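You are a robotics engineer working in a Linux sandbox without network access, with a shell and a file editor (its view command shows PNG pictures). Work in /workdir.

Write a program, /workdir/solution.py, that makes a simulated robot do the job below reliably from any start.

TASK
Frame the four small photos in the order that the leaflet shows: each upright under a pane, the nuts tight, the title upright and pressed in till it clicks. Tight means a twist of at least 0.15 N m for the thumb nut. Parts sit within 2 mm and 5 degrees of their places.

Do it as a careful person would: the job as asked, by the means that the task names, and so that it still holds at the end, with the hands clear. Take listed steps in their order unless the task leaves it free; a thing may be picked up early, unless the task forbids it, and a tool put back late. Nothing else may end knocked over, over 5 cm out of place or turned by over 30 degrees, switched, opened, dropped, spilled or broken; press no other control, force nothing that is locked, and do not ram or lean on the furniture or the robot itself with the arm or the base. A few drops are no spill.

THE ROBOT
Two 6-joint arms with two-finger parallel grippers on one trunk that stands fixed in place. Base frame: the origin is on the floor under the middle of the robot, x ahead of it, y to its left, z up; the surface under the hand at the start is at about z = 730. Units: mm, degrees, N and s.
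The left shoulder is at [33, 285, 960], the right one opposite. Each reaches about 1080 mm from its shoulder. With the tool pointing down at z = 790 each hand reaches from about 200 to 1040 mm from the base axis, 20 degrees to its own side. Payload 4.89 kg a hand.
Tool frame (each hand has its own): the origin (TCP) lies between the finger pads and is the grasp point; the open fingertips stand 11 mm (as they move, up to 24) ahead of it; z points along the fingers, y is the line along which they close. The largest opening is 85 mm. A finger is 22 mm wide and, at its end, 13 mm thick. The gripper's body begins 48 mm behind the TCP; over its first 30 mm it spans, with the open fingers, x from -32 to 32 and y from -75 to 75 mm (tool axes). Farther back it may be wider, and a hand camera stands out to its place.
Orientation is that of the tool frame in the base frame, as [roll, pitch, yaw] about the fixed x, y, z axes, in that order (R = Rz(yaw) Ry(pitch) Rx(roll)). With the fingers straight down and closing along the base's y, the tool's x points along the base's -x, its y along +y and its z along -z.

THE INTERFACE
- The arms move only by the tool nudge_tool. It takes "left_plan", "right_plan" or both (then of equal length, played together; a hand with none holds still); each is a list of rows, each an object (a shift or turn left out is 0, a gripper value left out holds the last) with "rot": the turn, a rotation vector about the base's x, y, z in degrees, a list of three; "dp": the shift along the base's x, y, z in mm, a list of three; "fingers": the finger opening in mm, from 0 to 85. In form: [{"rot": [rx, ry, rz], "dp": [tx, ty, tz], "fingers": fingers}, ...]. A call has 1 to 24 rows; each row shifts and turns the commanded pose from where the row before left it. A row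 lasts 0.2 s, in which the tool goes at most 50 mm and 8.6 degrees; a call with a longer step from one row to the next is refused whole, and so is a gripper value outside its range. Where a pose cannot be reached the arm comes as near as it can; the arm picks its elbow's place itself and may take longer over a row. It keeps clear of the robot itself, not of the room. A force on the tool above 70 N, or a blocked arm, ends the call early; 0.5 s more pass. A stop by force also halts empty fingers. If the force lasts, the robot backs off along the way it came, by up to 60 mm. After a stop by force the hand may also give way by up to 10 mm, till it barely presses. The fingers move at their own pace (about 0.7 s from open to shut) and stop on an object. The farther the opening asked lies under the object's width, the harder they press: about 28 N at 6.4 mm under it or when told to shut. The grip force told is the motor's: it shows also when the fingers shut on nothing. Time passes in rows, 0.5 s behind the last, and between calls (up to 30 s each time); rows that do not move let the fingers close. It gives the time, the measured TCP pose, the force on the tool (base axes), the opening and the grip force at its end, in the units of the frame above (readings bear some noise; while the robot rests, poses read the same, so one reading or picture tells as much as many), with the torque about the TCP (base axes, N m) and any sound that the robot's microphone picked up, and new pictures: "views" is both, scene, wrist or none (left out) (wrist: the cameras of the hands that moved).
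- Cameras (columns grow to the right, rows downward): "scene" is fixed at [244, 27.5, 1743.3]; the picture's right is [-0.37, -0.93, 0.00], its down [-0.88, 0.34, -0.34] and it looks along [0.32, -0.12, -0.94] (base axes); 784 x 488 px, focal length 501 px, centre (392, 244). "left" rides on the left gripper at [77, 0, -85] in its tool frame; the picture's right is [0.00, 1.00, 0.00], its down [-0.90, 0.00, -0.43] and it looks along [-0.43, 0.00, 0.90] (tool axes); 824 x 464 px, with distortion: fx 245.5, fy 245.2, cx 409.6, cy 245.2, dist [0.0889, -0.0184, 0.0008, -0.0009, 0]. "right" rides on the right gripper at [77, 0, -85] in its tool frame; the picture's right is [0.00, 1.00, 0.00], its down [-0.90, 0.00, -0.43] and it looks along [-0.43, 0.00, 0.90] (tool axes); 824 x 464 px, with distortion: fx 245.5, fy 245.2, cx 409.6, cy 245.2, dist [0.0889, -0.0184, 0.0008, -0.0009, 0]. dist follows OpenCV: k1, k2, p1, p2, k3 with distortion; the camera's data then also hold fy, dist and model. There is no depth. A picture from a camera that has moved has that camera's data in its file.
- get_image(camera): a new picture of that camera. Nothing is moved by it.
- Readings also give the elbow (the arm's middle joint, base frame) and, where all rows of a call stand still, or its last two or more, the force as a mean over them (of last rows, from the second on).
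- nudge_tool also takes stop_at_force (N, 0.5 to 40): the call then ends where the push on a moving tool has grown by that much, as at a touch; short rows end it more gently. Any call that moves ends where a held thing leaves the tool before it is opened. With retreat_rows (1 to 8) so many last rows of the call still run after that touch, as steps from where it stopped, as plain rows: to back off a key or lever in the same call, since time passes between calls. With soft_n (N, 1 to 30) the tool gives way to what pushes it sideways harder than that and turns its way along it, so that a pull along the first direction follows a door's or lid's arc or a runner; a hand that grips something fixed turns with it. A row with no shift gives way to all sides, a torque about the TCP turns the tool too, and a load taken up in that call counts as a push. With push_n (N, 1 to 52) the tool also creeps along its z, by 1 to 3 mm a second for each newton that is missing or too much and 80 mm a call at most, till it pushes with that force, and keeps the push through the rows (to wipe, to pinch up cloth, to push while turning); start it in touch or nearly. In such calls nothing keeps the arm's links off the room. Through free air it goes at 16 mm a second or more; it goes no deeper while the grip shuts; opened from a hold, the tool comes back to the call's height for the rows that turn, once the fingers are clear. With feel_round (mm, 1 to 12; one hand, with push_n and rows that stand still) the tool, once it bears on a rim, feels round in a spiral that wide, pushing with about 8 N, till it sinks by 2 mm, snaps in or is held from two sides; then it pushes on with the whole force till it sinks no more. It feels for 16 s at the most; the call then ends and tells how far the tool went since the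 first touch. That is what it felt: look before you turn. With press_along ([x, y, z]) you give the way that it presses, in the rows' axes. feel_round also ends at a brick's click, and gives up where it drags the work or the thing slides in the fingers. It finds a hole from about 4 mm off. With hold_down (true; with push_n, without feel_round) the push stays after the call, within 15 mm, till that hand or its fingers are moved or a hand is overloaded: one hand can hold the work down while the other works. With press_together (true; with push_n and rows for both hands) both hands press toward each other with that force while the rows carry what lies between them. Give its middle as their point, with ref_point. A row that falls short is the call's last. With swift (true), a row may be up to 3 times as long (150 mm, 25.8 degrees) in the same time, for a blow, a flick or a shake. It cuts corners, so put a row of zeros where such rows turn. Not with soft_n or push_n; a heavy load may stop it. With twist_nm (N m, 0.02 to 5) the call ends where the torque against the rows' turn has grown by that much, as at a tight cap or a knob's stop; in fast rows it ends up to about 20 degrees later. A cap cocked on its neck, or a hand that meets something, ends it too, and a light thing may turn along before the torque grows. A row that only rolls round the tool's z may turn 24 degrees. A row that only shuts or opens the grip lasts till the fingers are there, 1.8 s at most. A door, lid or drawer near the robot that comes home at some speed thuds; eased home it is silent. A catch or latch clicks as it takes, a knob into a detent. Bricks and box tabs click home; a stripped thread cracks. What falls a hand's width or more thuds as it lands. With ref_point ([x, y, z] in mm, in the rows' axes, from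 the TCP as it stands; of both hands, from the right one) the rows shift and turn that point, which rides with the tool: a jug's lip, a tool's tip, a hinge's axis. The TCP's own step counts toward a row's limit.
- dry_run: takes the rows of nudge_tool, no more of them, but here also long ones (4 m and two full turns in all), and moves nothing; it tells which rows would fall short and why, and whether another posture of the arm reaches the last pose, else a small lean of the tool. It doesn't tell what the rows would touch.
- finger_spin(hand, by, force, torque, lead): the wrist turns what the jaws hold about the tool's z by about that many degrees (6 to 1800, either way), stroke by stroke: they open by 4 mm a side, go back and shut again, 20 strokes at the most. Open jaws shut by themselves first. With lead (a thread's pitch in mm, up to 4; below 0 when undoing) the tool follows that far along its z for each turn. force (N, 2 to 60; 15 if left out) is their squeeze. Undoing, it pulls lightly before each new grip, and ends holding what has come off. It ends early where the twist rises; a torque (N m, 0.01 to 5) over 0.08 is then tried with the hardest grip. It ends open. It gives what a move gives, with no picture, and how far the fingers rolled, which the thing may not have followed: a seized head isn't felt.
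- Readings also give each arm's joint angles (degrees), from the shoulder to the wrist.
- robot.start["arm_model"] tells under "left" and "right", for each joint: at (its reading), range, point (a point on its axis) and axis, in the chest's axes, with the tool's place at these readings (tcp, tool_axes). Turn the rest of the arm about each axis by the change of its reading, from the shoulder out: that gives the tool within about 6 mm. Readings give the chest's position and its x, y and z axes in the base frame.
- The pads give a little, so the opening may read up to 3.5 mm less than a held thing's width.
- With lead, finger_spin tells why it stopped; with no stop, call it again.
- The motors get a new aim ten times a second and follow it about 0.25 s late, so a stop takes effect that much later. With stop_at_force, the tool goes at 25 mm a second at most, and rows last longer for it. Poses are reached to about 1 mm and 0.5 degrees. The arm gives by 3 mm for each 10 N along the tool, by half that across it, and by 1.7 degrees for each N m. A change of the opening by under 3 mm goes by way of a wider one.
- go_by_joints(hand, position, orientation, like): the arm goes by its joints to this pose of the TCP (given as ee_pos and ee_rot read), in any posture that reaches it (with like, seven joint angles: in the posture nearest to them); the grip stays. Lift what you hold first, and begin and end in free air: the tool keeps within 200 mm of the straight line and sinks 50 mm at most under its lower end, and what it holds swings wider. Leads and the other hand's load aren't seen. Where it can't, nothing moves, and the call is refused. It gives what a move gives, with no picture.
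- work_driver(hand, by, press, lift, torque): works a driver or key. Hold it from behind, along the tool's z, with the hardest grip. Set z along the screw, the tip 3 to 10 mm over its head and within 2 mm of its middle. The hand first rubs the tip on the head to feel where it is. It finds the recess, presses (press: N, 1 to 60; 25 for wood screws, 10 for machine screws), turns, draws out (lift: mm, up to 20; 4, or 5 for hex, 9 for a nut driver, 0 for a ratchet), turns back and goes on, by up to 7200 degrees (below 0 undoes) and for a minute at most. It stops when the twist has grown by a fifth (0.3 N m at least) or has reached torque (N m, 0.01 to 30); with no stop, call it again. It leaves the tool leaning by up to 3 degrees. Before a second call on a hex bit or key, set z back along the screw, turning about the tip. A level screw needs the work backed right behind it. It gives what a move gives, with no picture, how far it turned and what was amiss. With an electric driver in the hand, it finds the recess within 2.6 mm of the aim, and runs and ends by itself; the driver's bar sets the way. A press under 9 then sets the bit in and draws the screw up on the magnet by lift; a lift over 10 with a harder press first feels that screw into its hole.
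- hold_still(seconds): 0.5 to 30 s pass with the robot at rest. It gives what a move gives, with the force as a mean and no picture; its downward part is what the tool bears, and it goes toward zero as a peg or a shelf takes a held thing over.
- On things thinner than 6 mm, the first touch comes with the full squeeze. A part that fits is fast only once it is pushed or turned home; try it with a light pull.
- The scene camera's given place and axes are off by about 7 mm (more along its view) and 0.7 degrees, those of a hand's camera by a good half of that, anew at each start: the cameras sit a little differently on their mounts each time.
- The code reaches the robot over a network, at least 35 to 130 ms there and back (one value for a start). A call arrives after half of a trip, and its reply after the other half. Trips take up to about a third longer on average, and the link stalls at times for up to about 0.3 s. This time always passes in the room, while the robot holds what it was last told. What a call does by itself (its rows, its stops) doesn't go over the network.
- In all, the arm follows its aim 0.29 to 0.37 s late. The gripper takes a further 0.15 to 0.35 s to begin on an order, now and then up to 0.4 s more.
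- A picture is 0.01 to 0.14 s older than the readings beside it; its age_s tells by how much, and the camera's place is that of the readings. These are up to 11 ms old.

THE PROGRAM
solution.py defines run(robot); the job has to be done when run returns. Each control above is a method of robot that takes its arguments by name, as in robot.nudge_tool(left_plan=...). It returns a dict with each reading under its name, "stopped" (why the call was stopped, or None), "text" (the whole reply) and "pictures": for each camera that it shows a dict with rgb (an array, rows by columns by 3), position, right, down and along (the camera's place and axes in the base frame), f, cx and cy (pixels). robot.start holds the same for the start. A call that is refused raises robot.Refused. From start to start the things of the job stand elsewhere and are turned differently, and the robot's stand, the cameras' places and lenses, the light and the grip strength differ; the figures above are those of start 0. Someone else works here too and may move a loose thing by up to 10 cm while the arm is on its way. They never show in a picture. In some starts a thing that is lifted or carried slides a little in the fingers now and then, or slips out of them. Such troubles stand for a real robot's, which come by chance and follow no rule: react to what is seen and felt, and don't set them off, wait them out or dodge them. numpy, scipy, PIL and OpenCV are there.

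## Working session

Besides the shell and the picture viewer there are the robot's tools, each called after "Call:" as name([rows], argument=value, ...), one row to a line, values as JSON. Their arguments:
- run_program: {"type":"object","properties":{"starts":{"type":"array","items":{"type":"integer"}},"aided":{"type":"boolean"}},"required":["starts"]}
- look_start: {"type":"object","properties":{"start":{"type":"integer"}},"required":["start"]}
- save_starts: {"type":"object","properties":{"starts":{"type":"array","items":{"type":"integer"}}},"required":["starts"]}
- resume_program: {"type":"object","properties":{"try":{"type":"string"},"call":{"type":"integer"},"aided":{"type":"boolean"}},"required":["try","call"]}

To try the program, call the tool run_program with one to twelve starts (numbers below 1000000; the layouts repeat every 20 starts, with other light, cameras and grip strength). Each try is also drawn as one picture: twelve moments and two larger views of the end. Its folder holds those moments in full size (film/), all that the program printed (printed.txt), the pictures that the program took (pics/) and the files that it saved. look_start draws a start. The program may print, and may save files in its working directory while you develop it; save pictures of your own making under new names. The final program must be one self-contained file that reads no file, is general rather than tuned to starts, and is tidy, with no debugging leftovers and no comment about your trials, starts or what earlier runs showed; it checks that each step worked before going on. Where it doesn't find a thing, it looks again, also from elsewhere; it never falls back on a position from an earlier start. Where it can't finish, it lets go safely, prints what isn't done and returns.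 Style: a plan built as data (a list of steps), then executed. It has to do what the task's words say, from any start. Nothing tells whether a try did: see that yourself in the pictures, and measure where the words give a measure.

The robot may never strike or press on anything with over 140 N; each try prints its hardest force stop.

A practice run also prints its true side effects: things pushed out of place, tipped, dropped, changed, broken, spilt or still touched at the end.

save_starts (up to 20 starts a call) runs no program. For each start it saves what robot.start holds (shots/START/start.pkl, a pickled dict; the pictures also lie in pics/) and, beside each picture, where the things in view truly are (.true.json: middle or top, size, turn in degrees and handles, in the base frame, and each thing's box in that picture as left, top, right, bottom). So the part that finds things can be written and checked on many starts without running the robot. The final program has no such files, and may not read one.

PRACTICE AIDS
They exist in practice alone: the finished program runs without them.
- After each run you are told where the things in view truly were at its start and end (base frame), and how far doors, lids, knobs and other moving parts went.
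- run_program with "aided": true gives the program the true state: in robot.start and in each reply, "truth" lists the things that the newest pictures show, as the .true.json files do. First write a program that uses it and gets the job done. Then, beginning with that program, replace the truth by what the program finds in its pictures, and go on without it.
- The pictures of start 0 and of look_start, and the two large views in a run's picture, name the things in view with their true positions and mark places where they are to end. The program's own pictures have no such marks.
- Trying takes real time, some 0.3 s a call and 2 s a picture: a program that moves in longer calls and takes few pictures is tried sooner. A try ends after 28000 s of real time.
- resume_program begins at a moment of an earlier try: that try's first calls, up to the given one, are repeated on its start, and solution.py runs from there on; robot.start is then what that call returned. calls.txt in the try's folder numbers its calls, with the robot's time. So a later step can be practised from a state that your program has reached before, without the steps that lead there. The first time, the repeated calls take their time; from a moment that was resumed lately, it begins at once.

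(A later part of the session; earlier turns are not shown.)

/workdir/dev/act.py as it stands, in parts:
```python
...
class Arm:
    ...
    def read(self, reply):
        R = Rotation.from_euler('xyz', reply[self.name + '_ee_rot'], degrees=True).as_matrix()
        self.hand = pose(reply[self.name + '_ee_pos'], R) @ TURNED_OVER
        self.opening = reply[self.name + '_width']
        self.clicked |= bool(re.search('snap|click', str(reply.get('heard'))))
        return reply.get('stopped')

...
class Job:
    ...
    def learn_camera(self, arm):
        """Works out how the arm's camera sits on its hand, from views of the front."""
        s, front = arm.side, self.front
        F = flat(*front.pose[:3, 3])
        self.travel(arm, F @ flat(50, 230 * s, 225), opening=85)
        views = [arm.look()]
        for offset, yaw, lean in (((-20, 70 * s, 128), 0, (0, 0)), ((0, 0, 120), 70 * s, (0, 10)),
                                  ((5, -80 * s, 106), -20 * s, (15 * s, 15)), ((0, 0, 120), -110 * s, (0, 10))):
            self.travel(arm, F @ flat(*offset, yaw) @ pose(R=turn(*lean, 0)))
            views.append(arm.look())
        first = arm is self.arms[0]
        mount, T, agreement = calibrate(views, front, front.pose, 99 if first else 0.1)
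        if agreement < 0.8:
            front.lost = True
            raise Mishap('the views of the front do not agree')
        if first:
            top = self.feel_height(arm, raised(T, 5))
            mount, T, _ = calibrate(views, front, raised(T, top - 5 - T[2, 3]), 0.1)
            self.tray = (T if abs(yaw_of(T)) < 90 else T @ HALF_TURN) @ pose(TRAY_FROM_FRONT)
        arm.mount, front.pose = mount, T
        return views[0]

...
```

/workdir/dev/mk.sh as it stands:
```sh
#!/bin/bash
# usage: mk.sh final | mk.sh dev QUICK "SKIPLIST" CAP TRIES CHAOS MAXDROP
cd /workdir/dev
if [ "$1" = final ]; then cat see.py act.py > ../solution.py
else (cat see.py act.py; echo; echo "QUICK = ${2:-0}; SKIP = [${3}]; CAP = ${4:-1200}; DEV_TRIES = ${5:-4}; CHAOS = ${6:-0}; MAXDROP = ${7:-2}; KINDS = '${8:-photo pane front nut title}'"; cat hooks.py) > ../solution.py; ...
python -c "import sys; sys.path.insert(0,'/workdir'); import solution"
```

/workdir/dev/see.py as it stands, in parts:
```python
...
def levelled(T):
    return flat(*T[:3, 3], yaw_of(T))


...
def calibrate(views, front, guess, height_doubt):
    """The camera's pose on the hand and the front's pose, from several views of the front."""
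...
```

```bash
cd /workdir; awk '$1>=535 && $1<=835' runs/023_start153/notes.txt | grep -v 'fit inspect back\|      \. \|grounded back' | awk '!/fit inspect/ || (++n % 3 == 1)' | cut -c1-190 | grep -v look | head -70;  awk '$1>=545 && $1<=567' runs/023_start153/notes.txt | grep '      \. ' | cut -c1-220
```

```text
 566.8   felt 756.5 at [ 715.1 -129.2  755.1] y2.1 t0.0
 566.8 PRINT pane 4: the pane 4 does not lie in its pocket
 569.8   inspect back right True [701.7 -21.2 746.1] y2.4 t0.0
 580.1   felt 756.4 at [ 713.2 -128.9  755.1] y2.4 t0.0
 583.2   search pane 4 [711.6  11.5 752.5] y90.7 t5.0 err [ 4.6 -3.5 -2.5] yaw 88.7 truetilt 0
 603.7     fit inspect pane [713.2   2.3 754.5] y94.2 t6.5 moved [ 1.6 -9.2  2. ] agree 0.33 sight 0.64 err [  6.2 -12.7  -0.5] yaw 92.2 truetilt 0
 603.7   inspect pane 4 left False [711.6  11.5 752.5] y90.7 t5.0
 608.0   search pane 4 [685.9   3.9 747.8] y94.0 t26.8 err [-21.1 -11.1  -7.2] yaw 92.0 truetilt 0
 621.3     fit inspect pane [686.1   6.8 742.3] y90.9 t27.8 moved [ 0.2  2.9 -5.5] agree 0.39 sight 0.87 err [-20.9  -8.2 -12.7] yaw 88.9 truetilt 0
 621.3   inspect pane 4 left False [685.9   3.9 747.8] y94.0 t26.8
 624.8   search pane 4 [686.8  -1.6 749.3] y90.3 t23.7 err [-20.2 -16.6  -5.7] yaw 88.3 truetilt 0
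 645.4     fit inspect pane [686.8   0.2 752.8] y90.2 t37.7 moved [0.  1.8 3.4] agree 0.38 sight 0.81 err [-20.2 -14.8  -2.2] yaw 88.2 truetilt 0
 645.4   inspect pane 4 right False [686.8  -1.6 749.3] y90.3 t23.7
 649.0   search pane 4 [691.1  77.3 746.3] y86.4 t9.7 err [-12.9  -9.7  -8.7] yaw 83.4 truetilt 0
 667.9     fit inspect pane [691.8  74.9 756.2] y91.9 t31.0 moved [ 0.8 -2.5  9.9] agree 0.42 sight 0.48 err [-12.2 -12.1   1.2] yaw 88.9 truetilt 0
 667.9   inspect pane 4 left False [691.1  77.3 746.3] y86.4 t9.7
 671.5   search pane 4 [689.6  78.2 748. ] y85.5 t43.1 err [-14.4  -8.8  -7. ] yaw 82.5 truetilt 0
 682.9     fit inspect pane [692.7  77.2 738. ] y92.5 t38.2 moved [  3.1  -1.1 -10. ] agree 0.33 sight 0.84 err [-11.3  -9.8 -17. ] yaw 89.5 truetilt 0
 682.9   inspect pane 4 left False [689.6  78.2 748. ] y85.5 t43.1
 686.5   search pane 4 [713.8   6.4 748.3] y92.7 t17.1 err [ 6.8 -8.6 -6.7] yaw 90.7 truetilt 0
 699.3     fit inspect pane [712.8   8.1 749.6] y95.6 t18.4 moved [-1.   1.7  1.3] agree 0.28 sight 0.49 err [ 5.8 -6.9 -5.4] yaw 93.6 truetilt 0
 699.3   inspect pane 4 left False [713.8   6.4 748.3] y92.7 t17.1
 699.3 PRINT pane 4: the pane 4 could not be taken up
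 710.7   inspect back right True [701.9 -21.3 746.1] y2.3 t0.0
 729.7   felt 756.4 at [707.4  14.9 759.1] y2.3 t0.0
 748.4   felt 756.3 at [710.3 -57.  759.1] y2.3 t0.0
 759.6   search pane 4 [686.2  22.6 746.7] y88.2 t29.3 err [-20.8   7.6  -8.3] yaw 86.2 truetilt 0
 772.2     fit inspect pane [686.2  30.  755.4] y87.8 t38.1 moved [0.  7.5 8.7] agree 0.4 sight 0.82 err [-20.8  15.    0.4] yaw 85.8 truetilt 0
 772.2   inspect pane 4 left False [686.2  22.6 746.7] y88.2 t29.3
 775.8   search pane 4 [ 713.2 -128.9  753.1] y2.4 t0.0 err [ 1.2  0.1 -1.9] yaw -0.6 truetilt 0
 775.8   inspect pane 4 left True [ 713.2 -128.9  753.1] y2.4 t0.0
 798.3   took pane 4 left held [ -0.7   0.  -19.3] y0.0 t0.0 direct True cost 66.17
 802.3     fit check_seat pane [ 714.1 -129.   789.5] y2.6 t0.9 moved [-0.  -0.5  1.9] agree 0.97 sight 0.67 err [ 0.1 -1.   0.5] yaw 0.6 truetilt 0
 802.3     fit check_seat pane [ 715.2 -128.5  787.6] y2.5 t0.1 moved [ 1.1 -0.1  0. ] agree 0.78 sight 0.69 err [ 1.2 -0.5 -1.4] yaw 0.5 truetilt 0
 802.3   seat True [  0.4   0.  -19.3] y0.0 t0.0
 802.3     fit track back [702.1 -20.4 746.1] y2.4 t0.0 moved [0.2 0.9 0. ] agree 0.82 sight 0.68 err [ 1.1  0.6 -1.4] yaw 0.4 truetilt 0
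 802.3   fetched; home hand [ 713.1 -128.2  772.4] y2.3 t0.0
 828.2   felt 756.1 at [ 713.5 -128.2  755.1] y2.3 t0.0
 828.2 STEP front
 828.2 STEP nut 1
 828.2 STEP nut 2
 828.2 STEP nut 3
 828.2 STEP nut 4
 828.2 STEP title
 833.3 PRINT end; drops 2 feels 6 cpu 137 pics 93
 552.9       . 284 r nudge_ 3 [0 0 0] [] {'push_n': 7, 'feel_round': 3} -> [ 713.2 -128.7  771. ] [ 179.9    0.6 -176.7] F [ 0.3 -5.1  6.9] w 50.0   
 555.1       . 285 r nudge_ 1 [0 0 0] [57]  -> [ 713.2 -128.7  771.1] [ 179.9    0.5 -176.8] F [-0.1 -1.   0.5] w 56.6   
 556.6       . 286 r nudge_ 4 [ 0.   0.  40.6] []  -> [ 711.6 -126.6  807.7] [ 179.9    0.5 -177.3] F [-0.5  0.  -1.1] w 56.6   
 558.3       . 287 r nudge_ 2 [ 2.7 -1.5  0.2] [0]  -> [ 713.9 -128.8  808.2] [-179.7   -0.2  179.5] F [ 0.3  0.7 -0.4] w 0.0   
 560.3       . 288 r nudge_ 6 [  0.4  -0.1 -20.9] [] {'stop_at_force': 3} -> [ 714.6 -129.   787.4] [-179.7   -0.2  179.5] F [ 0.3 -0.2 -1.2] w 0.0   
 563.5       . 289 r nudge_ 21 [  0.   0. -16.] [] {'stop_at_force': 3} -> [ 714.7 -129.1  780.6] [-179.7   -0.2  179.5] F [0.  0.3 0.8] w 0.0 stopped in r  
 564.8       . 290 r nudge_ 3 [ 0.   0.  27.5] []  -> [ 714.  -128.2  807.6] [-179.7   -0.2  179.5] F [ 0.4 -0.2  0. ] w 0.0   
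 566.8       . 291 r nudge_ 1 [0 0 0] [85]  -> [ 714.  -128.2  807.7] [-179.7   -0.2  179.5] F [-0.5 -0.3 -0.1] w 84.9   
```

```bash
cd /workdir; for r in 023_start15{3,4,5,6,7} 023_start14{3,5,7}; do echo $r; grep -m5 'calibrate\|felt\|search front' runs/$r/notes.txt | cut -c1-170; done
```

```text
023_start153
   8.5   search front [522.5 -24.7 753.4] y1.3 t0.9 err [-0.5 -0.7 -0.6] yaw 0.3 truetilt 0
  25.6   calibrate [ 1.2  0.4 -0.2] [523.4 -23.5 752.6] y1.6 t0.9 0.94 err [ 0.4  0.5 -1.4] yaw 0.6 truetilt 0
  38.1   felt 758.7 at [523.4 -23.5 757.6] y1.6 t0.9
  38.1   calibrate [ 1.3  0.3 -1.4] [523.4 -23.6 753.7] y1.6 t0.9 0.94 err [ 0.4  0.4 -0.3] yaw 0.6 truetilt 0
  61.0   calibrate [-6.1 -2.2  6.7] [523.4 -23.9 753.7] y1.3 t0.9 0.91 err [ 0.4  0.1 -0.3] yaw 0.3 truetilt 0
023_start154
   8.3   search front [530.3 -17.7 750.2] y-1.0 t0.2 err [ 3.3 -1.7 -3.8] yaw 0.0 truetilt 0
  26.1   calibrate [ 1.1  2.8 -2.9] [526.7 -16.  752.8] y-0.8 t0.2 0.97 err [-0.3 -0.  -1.2] yaw 0.2 truetilt 0
  38.8   felt 758.9 at [526.7 -16.  757.8] y-0.8 t0.2
  38.8   calibrate [ 1.2  2.7 -4. ] [526.7 -16.1 753.9] y-0.8 t0.2 0.97 err [-0.3 -0.1 -0.1] yaw 0.2 truetilt 0
  62.1   calibrate [-1.9  2.1 -0.8] [526.9 -16.2 753.8] y-0.9 t0.2 0.94 err [-0.1 -0.2 -0.2] yaw 0.1 truetilt 0
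023_start155
   7.6   search front [636.5 -49.7 748.4] y-0.2 t0.7 err [ 6.5  0.3 -5.6] yaw -0.2 truetilt 0
  23.9   calibrate [ 5.6 -0.6 -4.1] [630.  -49.7 752.1] y-0.2 t0.7 0.96 err [ 0.   0.3 -1.9] yaw -0.2 truetilt 0
  35.9   felt 758.7 at [630.  -49.7 757.1] y-0.2 t0.7
  35.9   calibrate [ 5.6 -0.8 -5.9] [630.  -49.8 753.7] y-0.1 t0.7 0.96 err [-0.   0.2 -0.3] yaw -0.1 truetilt 0
  58.6   calibrate [-5.1 -1.8 -0.1] [629.9 -50.  753.7] y-0.0 t0.7 0.93 err [-0.1  0.  -0.3] yaw -0.0 truetilt 0
023_start156
   8.6   search front [484.8 -14.9 749.3] y0.6 t0.6 err [ 3.8  2.1 -4.7] yaw -0.4 truetilt 0
  26.0   calibrate [ 5.7 -3.9 -1.3] [481.1 -16.9 751.5] y0.3 t0.6 0.9 err [ 0.1  0.1 -2.5] yaw -0.7 truetilt 0
  38.5   felt 758.7 at [481.1 -16.9 756.5] y0.3 t0.6
  38.5   calibrate [ 5.8 -4.1 -3.6] [481.1 -17.  753.7] y0.4 t0.6 0.9 err [ 0.1  0.  -0.3] yaw -0.6 truetilt 0
  61.4   calibrate [-2.7  1.7  2.9] [481.2 -17.1 753.7] y0.5 t0.6 0.92 err [ 0.2 -0.1 -0.3] yaw -0.5 truetilt 0
023_start157
   7.4   search front [ 588.5 -105.9  755.4] y1.2 t0.5 err [-0.5  1.1  1.4] yaw 0.2 truetilt 0
  25.2   calibrate [ 2.3 -1.4  4.7] [ 588.8 -106.6  750.8] y0.8 t0.5 0.92 err [-0.2  0.4 -3.2] yaw -0.2 truetilt 0
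  37.0   felt 758.6 at [ 588.8 -106.6  755.8] y0.8 t0.5
  37.0   calibrate [ 2.6 -1.7  1.7] [ 588.8 -106.6  753.6] y0.9 t0.5 0.92 err [-0.2  0.4 -0.4] yaw -0.1 truetilt 0
  60.7   calibrate [-3.1  1.2  4.1] [ 588.7 -106.9  753.6] y1.0 t0.5 0.91 err [-0.3  0.1 -0.4] yaw -0.0 truetilt 0
023_start143
   8.5   search front [561.2   8.  754.8] y0.1 t0.4 err [-1.8  2.   0.8] yaw 0.1 truetilt 0
  25.4   calibrate [-2.4 -0.9  0.2] [563.2   5.5 753.8] y0.4 t0.4 0.95 err [ 0.2 -0.5 -0.2] yaw 0.4 truetilt 0
  37.8   felt 758.8 at [563.2   5.5 758.8] y0.4 t0.4
  37.8   calibrate [-2.4 -0.9  0.2] [563.2   5.5 753.8] y0.4 t0.4 0.95 err [ 0.2 -0.5 -0.2] yaw 0.4 truetilt 0
  60.6   calibrate [-1.1  0.3  4.2] [563.2   5.2 753.8] y0.4 t0.4 0.94 err [ 0.2 -0.8 -0.2] yaw 0.4 truetilt 0
023_start145
   8.1   search front [679.9  -2.1 753.6] y-0.2 t0.2 err [-0.1 -2.1 -0.4] yaw -0.2 truetilt 0
  25.1   calibrate [-1.   1.6  1.1] [679.9   0.2 752.3] y-0.1 t0.2 0.97 err [-0.1  0.2 -1.7] yaw -0.1 truetilt 0
  37.2   felt 758.9 at [679.9   0.2 757.3] y-0.1 t0.2
  37.2   calibrate [-0.9  1.5 -0.7] [679.9   0.2 753.9] y-0.0 t0.2 0.97 err [-0.1  0.2 -0.1] yaw -0.0 truetilt 0
  60.4   calibrate [ 0.1 -4.5 -3.8] [679.8   0.2 753.9] y-0.0 t0.2 0.97 err [-0.2  0.2 -0.1] yaw -0.0 truetilt 0
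023_start147
   9.3   search front [582.4 103.7 755.2] y-0.1 t0.3 err [2.4 3.7 1.2] yaw -0.1 truetilt 0
  26.2   calibrate [ 2.7 -3.9  0.3] [580.   99.7 754.2] y0.1 t0.3 0.96 err [ 0.  -0.3  0.2] yaw 0.1 truetilt 0
  38.5   felt 758.7 at [580.   99.7 759.2] y0.1 t0.3
  38.5   calibrate [ 2.7 -3.9  0.9] [580.   99.8 753.7] y0.1 t0.3 0.96 err [ 0.  -0.2 -0.3] yaw 0.1 truetilt 0
  61.4   calibrate [-3.2 -6.8 -1. ] [579.9  99.7 753.7] y0.2 t0.3 0.97 err [-0.1 -0.3 -0.3] yaw 0.2 truetilt 0
```

```bash
cd /workdir/dev; python - <<'E'
s=open('act.py').read()
def rep(a,b,n=1):
    global s
    assert s.count(a)==n,(a,s.count(a)); s=s.replace(a,b)
rep("calibrate(views, front, front.pose, 99 if first else 0.1)","calibrate(views, front, levelled(front.pose), 99 if first else 0.1)")
open('act.py','w').write(s)
E
cd ../runs; ls -d 0*/ | wc -l; for r in 01[0-6]_* 022_* 023_*; do grep -h 'left the tool\|not in the fingers' $r/printed.txt 2>/dev/null | sed "s/^/$r /" ; done | awk '{print $3=="spring"||$3=="summer"||$3=="fall"||$3=="winter" ? "photo" : $3}' | sort | uniq -c; for r in 01[0-6]_* 022_* 023_*; do grep -h 'left the tool\|not in the fingers' $r/printed.txt 2>/dev/null | sed "s/^/$r /" ; done | cut -c1-100 | grep title
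```

```text
89
      2 front:
     20 nut
     13 pane
     13 photo
```

```bash
cd /workdir/dev; ./mk.sh dev 0 "" 3200 10
```

```text
(no output)
```

Call:
run_program(starts=[173,174,175,176,177,179,165,167,172,169])

```text
start 173: the program ran to its end; ended at 1647 s after 529 calls; force stops 0; side effects: none; picture: runs/024_start173/film.png
truly, at the start (base frame, mm): pocketed back board middle [700.0, -19.0, 757.0], turned -89.0 degrees; small poppy photo middle [610.0, 313.0, 751.0], turned -85.0 degrees; acrylic pane middle [516.0, -359.0, 751.0], turned -92.0 degrees; small beach photo middle [502.0, 216.0, 751.0], turned -88.0 degrees; acrylic pane middle [514.0, -264.0, 751.0], turned -90.0 degrees; small autumn photo middle [612.0, 218.0, 751.0], turned -91.0 degrees; acrylic pane middle [626.0, -356.0, 751.0], turned -88.0 degrees; small snow photo middle [500.0, 311.0, 751.0], turned -94.0 degrees; acrylic pane middle [624.0, -261.0, 751.0], turned -86.0 degrees; four-window front middle [523.0, -24.0, 754.0], turned -89.0 degrees; thumb nut middle [794.0, 136.0, 741.0], turned 113.0 degrees; thumb nut middle [750.0, 275.0, 744.0], turned -82.0 degrees; thumb nut middle [651.0, 372.0, 744.0], turned 9.0 degrees; thumb nut middle [534.0, 372.0, 744.0], turned 120.0 degrees; title plate middle [772.0, -270.0, 745.0], turned 142.0 degrees; seasons frame parts board middle [618.0, -21.0, 739.0], turned -89.0 degrees
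truly, at the end (base frame, mm): pocketed back board middle [692.0, -13.0, 757.0], turned -90.0 degrees; small poppy photo middle [700.0, 95.0, 751.0], turned -91.0 degrees; acrylic pane middle [700.0, 95.0, 755.0], turned -90.0 degrees; small beach photo middle [699.0, 23.0, 751.0], turned -90.0 degrees; acrylic pane middle [699.0, 24.0, 755.0], turned -90.0 degrees; small autumn photo middle [699.0, -48.0, 751.0], turned -90.0 degrees; acrylic pane middle [699.0, -48.0, 755.0], turned -90.0 degrees; small snow photo middle [698.0, -121.0, 751.0], turned -91.0 degrees; acrylic pane middle [698.0, -121.0, 755.0], turned -90.0 degrees; four-window front middle [692.0, -12.0, 762.0], turned -91.0 degrees; thumb nut middle [744.0, -161.0, 772.0], turned 102.0 degrees; thumb nut middle [638.0, -160.0, 772.0], turned -102.0 degrees; thumb nut middle [640.0, 136.0, 772.0], turned -128.0 degrees; thumb nut middle [746.0, 135.0, 772.0], turned 82.0 degrees; title plate middle [646.0, -12.0, 768.0], turned -91.0 degrees; round foot middle [720.0, -495.0, 739.0], turned -90.0 degrees
962 nut 3: the nut 3 is not in the fingers
1014 nut 3: the nut 3 slides over the thread, so it is upside down
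1647 end; drops 0 feels 6 cpu 86 pics 97

start 174: the program ran to its end; ended at 1555 s after 474 calls; force stops 0; side effects: none; picture: runs/024_start174/film.png
truly, at the start (base frame, mm): pocketed back board middle [704.0, -19.0, 757.0], turned -91.0 degrees; small poppy photo middle [627.0, 318.0, 751.0], turned -87.0 degrees; acrylic pane middle [507.0, -351.0, 751.0], turned -94.0 degrees; small beach photo middle [515.0, 224.0, 751.0], turned -90.0 degrees; acrylic pane middle [508.0, -256.0, 751.0], turned -92.0 degrees; small autumn photo middle [625.0, 223.0, 751.0], turned -93.0 degrees; acrylic pane middle [617.0, -352.0, 751.0], turned -90.0 degrees; small snow photo middle [517.0, 319.0, 751.0], turned -96.0 degrees; acrylic pane middle [618.0, -257.0, 751.0], turned -88.0 degrees; four-window front middle [527.0, -16.0, 754.0], turned -91.0 degrees; thumb nut middle [446.0, 289.0, 740.0], turned -169.0 degrees; thumb nut middle [794.0, 176.0, 744.0], turned 13.0 degrees; thumb nut middle [485.0, 384.0, 744.0], turned 178.0 degrees; thumb nut middle [791.0, 241.0, 744.0], turned -20.0 degrees; title plate middle [723.0, -397.0, 745.0], turned 139.0 degrees; seasons frame parts board middle [622.0, -17.0, 739.0], turned -91.0 degrees
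truly, at the end (base frame, mm): pocketed back board middle [705.0, -37.0, 757.0], turned -92.0 degrees; small poppy photo middle [715.0, 71.0, 751.0], turned -92.0 degrees; acrylic pane middle [713.0, -1.0, 755.0], turned -92.0 degrees; small beach photo middle [713.0, -1.0, 751.0], turned -92.0 degrees; acrylic pane middle [708.0, -145.0, 755.0], turned -92.0 degrees; small autumn photo middle [710.0, -73.0, 751.0], turned -92.0 degrees; acrylic pane middle [710.0, -73.0, 755.0], turned -92.0 degrees; small snow photo middle [708.0, -145.0, 751.0], turned -92.0 degrees; acrylic pane middle [715.0, 71.0, 755.0], turned -92.0 degrees; four-window front middle [704.0, -37.0, 762.0], turned -92.0 degrees; thumb nut middle [753.0, -186.0, 772.0], turned 170.0 degrees; thumb nut middle [647.0, -183.0, 772.0], turned 0.0 degrees; thumb nut middle [762.0, 110.0, 772.0], turned 154.0 degrees; thumb nut middle [656.0, 113.0, 772.0], turned -42.0 degrees; title plate middle [658.0, -36.0, 768.0], turned -92.0 degrees; round foot middle [720.0, -495.0, 739.0], turned -90.0 degrees
539 front: the front is not seen in its place
1555 end; drops 0 feels 7 cpu 79 pics 91

start 175: the program ran to its end; ended at 1520 s after 469 calls; force stops 0; side effects: none; picture: runs/024_start175/film.png
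truly, at the start (base frame, mm): pocketed back board middle [807.0, -50.0, 757.0], turned -90.0 degrees; small poppy photo middle [725.0, 285.0, 751.0], turned -86.0 degrees; acrylic pane middle [615.0, -385.0, 751.0], turned -93.0 degrees; small beach photo middle [615.0, 190.0, 751.0], turned -89.0 degrees; acrylic pane middle [615.0, -290.0, 751.0], turned -91.0 degrees; small autumn photo middle [725.0, 190.0, 751.0], turned -92.0 degrees; acrylic pane middle [725.0, -385.0, 751.0], turned -89.0 degrees; small snow photo middle [615.0, 285.0, 751.0], turned -95.0 degrees; acrylic pane middle [725.0, -290.0, 751.0], turned -87.0 degrees; four-window front middle [630.0, -50.0, 754.0], turned -90.0 degrees; thumb nut middle [789.0, 261.0, 744.0], turned 174.0 degrees; thumb nut middle [545.0, 183.0, 741.0], turned -96.0 degrees; thumb nut middle [866.0, 214.0, 744.0], turned -140.0 degrees; thumb nut middle [585.0, 358.0, 740.0], turned -132.0 degrees; title plate middle [596.0, -445.0, 745.0], turned 167.0 degrees; round foot middle [820.0, -545.0, 739.0], turned -90.0 degrees
truly, at the end (base frame, mm): pocketed back board middle [800.0, -50.0, 757.0], turned -90.0 degrees; small poppy photo middle [807.0, 58.0, 751.0], turned -91.0 degrees; acrylic pane middle [807.0, -14.0, 755.0], turned -91.0 degrees; small beach photo middle [807.0, -14.0, 751.0], turned -91.0 degrees; acrylic pane middle [805.0, -158.0, 755.0], turned -91.0 degrees; small snow photo middle [805.0, -158.0, 751.0], turned -91.0 degrees; acrylic pane middle [807.0, 58.0, 755.0], turned -91.0 degrees; four-window front middle [799.0, -51.0, 762.0], turned -90.0 degrees; thumb nut middle [854.0, 98.0, 772.0], turned 153.0 degrees; thumb nut middle [851.0, -198.0, 772.0], turned -119.0 degrees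; thumb nut middle [745.0, -197.0, 772.0], turned -154.0 degrees; thumb nut middle [748.0, 99.0, 772.0], turned 130.0 degrees; title plate middle [753.0, -50.0, 768.0], turned -90.0 degrees
1520 end; drops 0 feels 7 cpu 81 pics 86

start 176: the program ran to its end; ended at 1437 s after 442 calls; force stops 0; side effects: none; picture: runs/024_start176/film.png
truly, at the start (base frame, mm): pocketed back board middle [658.0, -15.0, 757.0], turned -89.0 degrees; small poppy photo middle [573.0, 319.0, 751.0], turned -85.0 degrees; acrylic pane middle [469.0, -352.0, 751.0], turned -92.0 degrees; small beach photo middle [464.0, 223.0, 751.0], turned -88.0 degrees; acrylic pane middle [469.0, -257.0, 751.0], turned -90.0 degrees; small autumn photo middle [574.0, 224.0, 751.0], turned -91.0 degrees; acrylic pane middle [579.0, -351.0, 751.0], turned -88.0 degrees; small snow photo middle [463.0, 318.0, 751.0], turned -94.0 degrees; acrylic pane middle [579.0, -256.0, 751.0], turned -86.0 degrees; four-window front middle [481.0, -17.0, 754.0], turned -89.0 degrees; thumb nut middle [698.0, 356.0, 744.0], turned -135.0 degrees; thumb nut middle [391.0, 282.0, 740.0], turned -33.0 degrees; thumb nut middle [454.0, 373.0, 744.0], turned 99.0 degrees; thumb nut middle [728.0, 253.0, 744.0], turned 149.0 degrees; title plate middle [745.0, -273.0, 745.0], turned 95.0 degrees; seasons frame parts board middle [576.0, -16.0, 739.0], turned -89.0 degrees
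truly, at the end (base frame, mm): pocketed back board middle [660.0, -18.0, 757.0], turned -89.0 degrees; small poppy photo middle [666.0, 90.0, 751.0], turned -89.0 degrees; acrylic pane middle [666.0, 90.0, 755.0], turned -90.0 degrees; small beach photo middle [667.0, 18.0, 751.0], turned -89.0 degrees; acrylic pane middle [667.0, -54.0, 755.0], turned -90.0 degrees; small autumn photo middle [667.0, -54.0, 751.0], turned -90.0 degrees; acrylic pane middle [667.0, 18.0, 755.0], turned -89.0 degrees; small snow photo middle [668.0, -126.0, 751.0], turned -90.0 degrees; acrylic pane middle [667.0, -126.0, 755.0], turned -89.0 degrees; four-window front middle [660.0, -18.0, 762.0], turned -89.0 degrees; thumb nut middle [605.0, 130.0, 772.0], turned -155.0 degrees; thumb nut middle [714.0, -165.0, 772.0], turned -48.0 degrees; thumb nut middle [711.0, 131.0, 772.0], turned 78.0 degrees; thumb nut middle [608.0, -166.0, 772.0], turned 130.0 degrees; title plate middle [614.0, -19.0, 768.0], turned -89.0 degrees; round foot middle [670.0, -495.0, 739.0], turned -90.0 degrees
1437 end; drops 0 feels 6 cpu 74 pics 82

start 177: the program ran to its end; ended at 1444 s after 459 calls; force stops 0; side effects: none; picture: runs/024_start177/film.png
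truly, at the start (base frame, mm): pocketed back board middle [766.0, -104.0, 757.0], turned -89.0 degrees; small poppy photo middle [677.0, 230.0, 751.0], turned -85.0 degrees; acrylic pane middle [580.0, -442.0, 751.0], turned -92.0 degrees; small beach photo middle [569.0, 133.0, 751.0], turned -88.0 degrees; acrylic pane middle [578.0, -347.0, 751.0], turned -90.0 degrees; small autumn photo middle [679.0, 135.0, 751.0], turned -91.0 degrees; acrylic pane middle [690.0, -440.0, 751.0], turned -88.0 degrees; small snow photo middle [567.0, 228.0, 751.0], turned -94.0 degrees; acrylic pane middle [688.0, -345.0, 751.0], turned -86.0 degrees; four-window front middle [589.0, -107.0, 754.0], turned -89.0 degrees; thumb nut middle [498.0, 167.0, 741.0], turned -112.0 degrees; thumb nut middle [778.0, 105.0, 744.0], turned 96.0 degrees; thumb nut middle [596.0, 286.0, 744.0], turned 102.0 degrees; thumb nut middle [859.0, 252.0, 740.0], turned -110.0 degrees; title plate middle [837.0, -415.0, 745.0], turned 2.0 degrees; seasons frame parts board middle [684.0, -105.0, 739.0], turned -89.0 degrees
truly, at the end (base frame, mm): pocketed back board middle [769.0, -99.0, 757.0], turned -90.0 degrees; small poppy photo middle [775.0, 9.0, 751.0], turned -90.0 degrees; acrylic pane middle [775.0, -63.0, 755.0], turned -90.0 degrees; small beach photo middle [775.0, -63.0, 751.0], turned -90.0 degrees; acrylic pane middle [776.0, -135.0, 755.0], turned -90.0 degrees; small autumn photo middle [776.0, -135.0, 751.0], turned -90.0 degrees; acrylic pane middle [776.0, -207.0, 755.0], turned -89.0 degrees; small snow photo middle [777.0, -207.0, 751.0], turned -90.0 degrees; acrylic pane middle [775.0, 9.0, 755.0], turned -90.0 degrees; four-window front middle [769.0, -98.0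, 762.0], turned -90.0 degrees; thumb nut middle [823.0, -246.0, 772.0], turned -140.0 degrees; thumb nut middle [820.0, 50.0, 772.0], turned 61.0 degrees; thumb nut middle [717.0, -247.0, 772.0], turned 79.0 degrees; thumb nut middle [714.0, 49.0, 772.0], turned -133.0 degrees; title plate middle [723.0, -99.0, 768.0], turned -90.0 degrees; round foot middle [770.0, -595.0, 739.0], turned -90.0 degrees
1444 end; drops 0 feels 4 cpu 77 pics 84

start 179: the program ran to its end; ended at 1513 s after 477 calls; force stops 0; side effects: none; picture: runs/024_start179/film.png
truly, at the start (base frame, mm): pocketed back board middle [841.0, -125.0, 757.0], turned -91.0 degrees; small poppy photo middle [765.0, 211.0, 751.0], turned -87.0 degrees; acrylic pane middle [643.0, -457.0, 751.0], turned -94.0 degrees; small beach photo middle [653.0, 118.0, 751.0], turned -90.0 degrees; acrylic pane middle [645.0, -362.0, 751.0], turned -92.0 degrees; small autumn photo middle [763.0, 116.0, 751.0], turned -93.0 degrees; acrylic pane middle [753.0, -459.0, 751.0], turned -90.0 degrees; small snow photo middle [655.0, 213.0, 751.0], turned -96.0 degrees; acrylic pane middle [755.0, -364.0, 751.0], turned -88.0 degrees; four-window front middle [664.0, -122.0, 754.0], turned -91.0 degrees; thumb nut middle [916.0, 109.0, 744.0], turned 73.0 degrees; thumb nut middle [916.0, 184.0, 744.0], turned 81.0 degrees; thumb nut middle [758.0, 267.0, 744.0], turned 130.0 degrees; thumb nut middle [872.0, 126.0, 744.0], turned 101.0 degrees; title plate middle [916.0, -453.0, 745.0], turned 79.0 degrees; seasons frame parts board middle [759.0, -124.0, 739.0], turned -91.0 degrees
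truly, at the end (base frame, mm): pocketed back board middle [842.0, -125.0, 757.0], turned -82.0 degrees; small poppy photo middle [834.0, -17.0, 751.0], turned -82.0 degrees; acrylic pane middle [864.0, -231.0, 755.0], turned -82.0 degrees; small beach photo middle [844.0, -88.0, 751.0], turned -82.0 degrees; acrylic pane middle [844.0, -88.0, 755.0], turned -82.0 degrees; small autumn photo middle [854.0, -160.0, 751.0], turned -82.0 degrees; acrylic pane middle [854.0, -160.0, 755.0], turned -82.0 degrees; small snow photo middle [864.0, -231.0, 751.0], turned -82.0 degrees; acrylic pane middle [835.0, -17.0, 755.0], turned -82.0 degrees; four-window front middle [842.0, -125.0, 762.0], turned -82.0 degrees; thumb nut middle [810.0, -279.0, 772.0], turned 44.0 degrees; thumb nut middle [769.0, 14.0, 772.0], turned 56.0 degrees; thumb nut middle [874.0, 29.0, 772.0], turned 102.0 degrees; thumb nut middle [915.0, -265.0, 772.0], turned 70.0 degrees; title plate middle [797.0, -131.0, 768.0], turned -82.0 degrees
1513 end; drops 0 feels 7 cpu 84 pics 88

start 165: the program ran to its end; ended at 1706 s after 549 calls; force stops 0; side effects: none; picture: runs/024_start165/film.png
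truly, at the start (base frame, mm): pocketed back board middle [893.0, -94.0, 757.0], turned 90.0 degrees; small poppy photo middle [775.0, 335.0, 751.0], turned -86.0 degrees; acrylic pane middle [665.0, -335.0, 751.0], turned -93.0 degrees; small beach photo middle [665.0, 240.0, 751.0], turned -89.0 degrees; acrylic pane middle [665.0, -240.0, 751.0], turned -91.0 degrees; small autumn photo middle [775.0, 240.0, 751.0], turned -92.0 degrees; acrylic pane middle [775.0, -335.0, 751.0], turned -89.0 degrees; small snow photo middle [665.0, 335.0, 751.0], turned -95.0 degrees; acrylic pane middle [775.0, -240.0, 751.0], turned -87.0 degrees; four-window front middle [680.0, 0.0, 754.0], turned -90.0 degrees; thumb nut middle [875.0, 410.0, 739.0], turned -7.0 degrees; thumb nut middle [846.0, 97.0, 744.0], turned 138.0 degrees; thumb nut middle [921.0, 408.0, 740.0], turned -3.0 degrees; thumb nut middle [975.0, 250.0, 735.0], turned 162.0 degrees; title plate middle [913.0, -359.0, 745.0], turned 153.0 degrees; seasons frame parts board middle [775.0, 0.0, 739.0], turned -90.0 degrees
truly, at the end (base frame, mm): pocketed back board middle [860.0, -99.0, 757.0], turned 103.0 degrees; small poppy photo middle [878.0, -206.0, 751.0], turned 103.0 degrees; acrylic pane middle [878.0, -206.0, 755.0], turned -77.0 degrees; small beach photo middle [861.0, -136.0, 751.0], turned 104.0 degrees; acrylic pane middle [828.0, 4.0, 755.0], turned -76.0 degrees; small autumn photo middle [845.0, -66.0, 751.0], turned 103.0 degrees; acrylic pane middle [845.0, -66.0, 755.0], turned -77.0 degrees; small snow photo middle [828.0, 4.0, 751.0], turned 103.0 degrees; acrylic pane middle [861.0, -136.0, 755.0], turned -76.0 degrees; four-window front middle [860.0, -99.0, 762.0],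 turned 103.0 degrees; thumb nut middle [774.0, 32.0, 772.0], turned -122.0 degrees; thumb nut middle [842.0, -256.0, 772.0], turned 160.0 degrees; thumb nut middle [945.0, -231.0, 772.0], turned -120.0 degrees; thumb nut middle [877.0, 57.0, 772.0], turned 141.0 degrees; title plate middle [905.0, -89.0, 768.0], turned 103.0 degrees
1706 end; drops 0 feels 5 cpu 99 pics 96

start 167: the program ran to its end; ended at 1497 s after 485 calls; force stops 0; side effects: none; picture: runs/024_start167/film.png
truly, at the start (base frame, mm): pocketed back board middle [794.0, 136.0, 757.0], turned 92.0 degrees; small poppy photo middle [675.0, 435.0, 751.0], turned -86.0 degrees; acrylic pane middle [565.0, -235.0, 751.0], turned -93.0 degrees; small beach photo middle [565.0, 340.0, 751.0], turned -89.0 degrees; acrylic pane middle [565.0, -140.0, 751.0], turned -91.0 degrees; small autumn photo middle [675.0, 340.0, 751.0], turned -92.0 degrees; acrylic pane middle [675.0, -235.0, 751.0], turned -89.0 degrees; small snow photo middle [565.0, 435.0, 751.0], turned -95.0 degrees; acrylic pane middle [675.0, -140.0, 751.0], turned -87.0 degrees; four-window front middle [580.0, 100.0, 754.0], turned -90.0 degrees; thumb nut middle [835.0, 386.0, 744.0], turned -45.0 degrees; thumb nut middle [744.0, 343.0, 744.0], turned -73.0 degrees; thumb nut middle [802.0, 325.0, 744.0], turned 177.0 degrees; thumb nut middle [850.0, 509.0, 739.0], turned 6.0 degrees; title plate middle [816.0, -125.0, 745.0], turned -48.0 degrees; round foot middle [770.0, -395.0, 739.0], turned -90.0 degrees
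truly, at the end (base frame, mm): pocketed back board middle [790.0, 134.0, 757.0], turned 93.0 degrees; small poppy photo middle [790.0, 26.0, 751.0], turned 93.0 degrees; acrylic pane middle [790.0, 26.0, 755.0], turned -87.0 degrees; small beach photo middle [786.0, 98.0, 751.0], turned 93.0 degrees; acrylic pane middle [781.0, 170.0, 755.0], turned -87.0 degrees; small autumn photo middle [781.0, 170.0, 751.0], turned 93.0 degrees; acrylic pane middle [778.0, 242.0, 755.0], turned -87.0 degrees; small snow photo middle [777.0, 242.0, 751.0], turned 93.0 degrees; acrylic pane middle [786.0, 98.0, 755.0], turned -87.0 degrees; four-window front middle [791.0, 135.0, 762.0], turned 93.0 degrees; thumb nut middle [835.0, 285.0, 772.0], turned -57.0 degrees; thumb nut middle [746.0, -16.0, 772.0], turned -92.0 degrees; thumb nut middle [852.0, -10.0, 772.0], turned -139.0 degrees; thumb nut middle [729.0, 279.0, 772.0], turned 38.0 degrees; title plate middle [837.0, 138.0, 768.0], turned 93.0 degrees; ball bead middle [770.0, -565.0, 744.0], turned -90.0 degrees
223 fall photo: stopped in row 7 (left hand): the held thing left the tool
1196 nut 4: the nut 4 is not in the fingers
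1497 end; drops 0 feels 4 cpu 75 pics 96

start 172: the program ran to its end; ended at 1506 s after 469 calls; force stops 0; side effects: none; picture: runs/024_start172/film.png
truly, at the start (base frame, mm): pocketed back board middle [705.0, -15.0, 757.0], turned -90.0 degrees; small poppy photo middle [622.0, 320.0, 751.0], turned -86.0 degrees; acrylic pane middle [514.0, -350.0, 751.0], turned -93.0 degrees; small beach photo middle [512.0, 225.0, 751.0], turned -89.0 degrees; acrylic pane middle [514.0, -255.0, 751.0], turned -91.0 degrees; small autumn photo middle [622.0, 225.0, 751.0], turned -92.0 degrees; acrylic pane middle [624.0, -350.0, 751.0], turned -89.0 degrees; small snow photo middle [512.0, 320.0, 751.0], turned -95.0 degrees; acrylic pane middle [624.0, -255.0, 751.0], turned -87.0 degrees; four-window front middle [528.0, -15.0, 754.0], turned -90.0 degrees; thumb nut middle [754.0, 341.0, 744.0], turned 65.0 degrees; thumb nut middle [805.0, -69.0, 740.0], turned -173.0 degrees; thumb nut middle [606.0, 392.0, 740.0], turned -170.0 degrees; thumb nut middle [436.0, 332.0, 741.0], turned 86.0 degrees; title plate middle [785.0, -298.0, 745.0], turned -61.0 degrees; seasons frame parts board middle [623.0, -15.0, 739.0], turned -90.0 degrees
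truly, at the end (base frame, mm): pocketed back board middle [707.0, -22.0, 757.0], turned -90.0 degrees; small poppy photo middle [713.0, 87.0, 751.0], turned -90.0 degrees; acrylic pane middle [714.0, 14.0, 755.0], turned -90.0 degrees; small beach photo middle [714.0, 14.0, 751.0], turned -90.0 degrees; acrylic pane middle [714.0, -129.0, 755.0], turned -90.0 degrees; small autumn photo middle [714.0, -57.0, 751.0], turned -90.0 degrees; acrylic pane middle [714.0, -58.0, 755.0], turned -90.0 degrees; small snow photo middle [714.0, -129.0, 751.0], turned -90.0 degrees; acrylic pane middle [713.0, 86.0, 755.0], turned -90.0 degrees; four-window front middle [707.0, -22.0, 762.0], turned -90.0 degrees; thumb nut middle [759.0, 127.0, 772.0], turned 44.0 degrees; thumb nut middle [655.0, -170.0, 772.0], turned -147.0 degrees; thumb nut middle [653.0, 126.0, 772.0], turned 78.0 degrees; thumb nut middle [761.0, -169.0, 772.0], turned 134.0 degrees; title plate middle [661.0, -22.0, 768.0], turned -90.0 degrees; round foot middle [720.0, -495.0, 739.0], turned -90.0 degrees
1506 end; drops 0 feels 4 cpu 85 pics 86

start 169: the program ran to its end; ended at 1450 s after 466 calls; force stops 0; side effects: none; picture: runs/024_start169/film.png
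truly, at the start (base frame, mm): pocketed back board middle [789.0, -102.0, 757.0], turned -90.0 degrees; small poppy photo middle [709.0, 233.0, 751.0], turned -86.0 degrees; acrylic pane middle [595.0, -436.0, 751.0], turned -93.0 degrees; small beach photo middle [598.0, 139.0, 751.0], turned -89.0 degrees; acrylic pane middle [595.0, -341.0, 751.0], turned -91.0 degrees; small autumn photo middle [708.0, 138.0, 751.0], turned -92.0 degrees; acrylic pane middle [705.0, -437.0, 751.0], turned -89.0 degrees; small snow photo middle [599.0, 234.0, 751.0], turned -95.0 degrees; acrylic pane middle [705.0, -342.0, 751.0], turned -87.0 degrees; four-window front middle [612.0, -101.0, 754.0], turned -90.0 degrees; thumb nut middle [795.0, 129.0, 744.0], turned -180.0 degrees; thumb nut middle [751.0, 287.0, 744.0], turned 177.0 degrees; thumb nut middle [788.0, 184.0, 744.0], turned 21.0 degrees; thumb nut middle [877.0, 240.0, 744.0], turned -17.0 degrees; title plate middle [883.0, -432.0, 744.0], turned 165.0 degrees; seasons frame parts board middle [707.0, -102.0, 739.0], turned -90.0 degrees
truly, at the end (base frame, mm): pocketed back board middle [786.0, -104.0, 757.0], turned -91.0 degrees; small poppy photo middle [796.0, 4.0, 751.0], turned -91.0 degrees; acrylic pane middle [794.0, -68.0, 755.0], turned -91.0 degrees; small beach photo middle [794.0, -68.0, 751.0], turned -91.0 degrees; acrylic pane middle [792.0, -140.0, 755.0], turned -92.0 degrees; small autumn photo middle [792.0, -140.0, 751.0], turned -92.0 degrees; acrylic pane middle [790.0, -212.0, 755.0], turned -91.0 degrees; small snow photo middle [790.0, -212.0, 751.0], turned -91.0 degrees; acrylic pane middle [796.0, 4.0, 755.0], turned -91.0 degrees; four-window front middle [786.0, -104.0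, 762.0], turned -92.0 degrees; thumb nut middle [730.0, -251.0, 772.0], turned 166.0 degrees; thumb nut middle [843.0, 42.0, 772.0], turned 144.0 degrees; thumb nut middle [737.0, 45.0, 772.0], turned 1.0 degrees; thumb nut middle [836.0, -254.0, 772.0], turned -36.0 degrees; title plate middle [740.0, -102.0, 768.0], turned -92.0 degrees
1450 end; drops 0 feels 4 cpu 71 pics 87
```

```bash
cd /workdir; ls; ls runs | tail -30; ls runs/024_start175
```

```text
dev
pics
runs
shots
solution.py
start0
017_start132
018_start152
018_start158
019_start178
020_start158
021_start158
022_start144
022_start146
022_start148
022_start150
022_start151
022_start198
023_start143
023_start145
023_start147
023_start153
023_start154
023_start155
023_start156
023_start157
024_start165
024_start167
024_start169
024_start172
024_start173
024_start174
024_start175
024_start176
024_start177
024_start179
calls.txt
film
film.png
notes.txt
pics
printed.txt
solution.py
views.pkl
```

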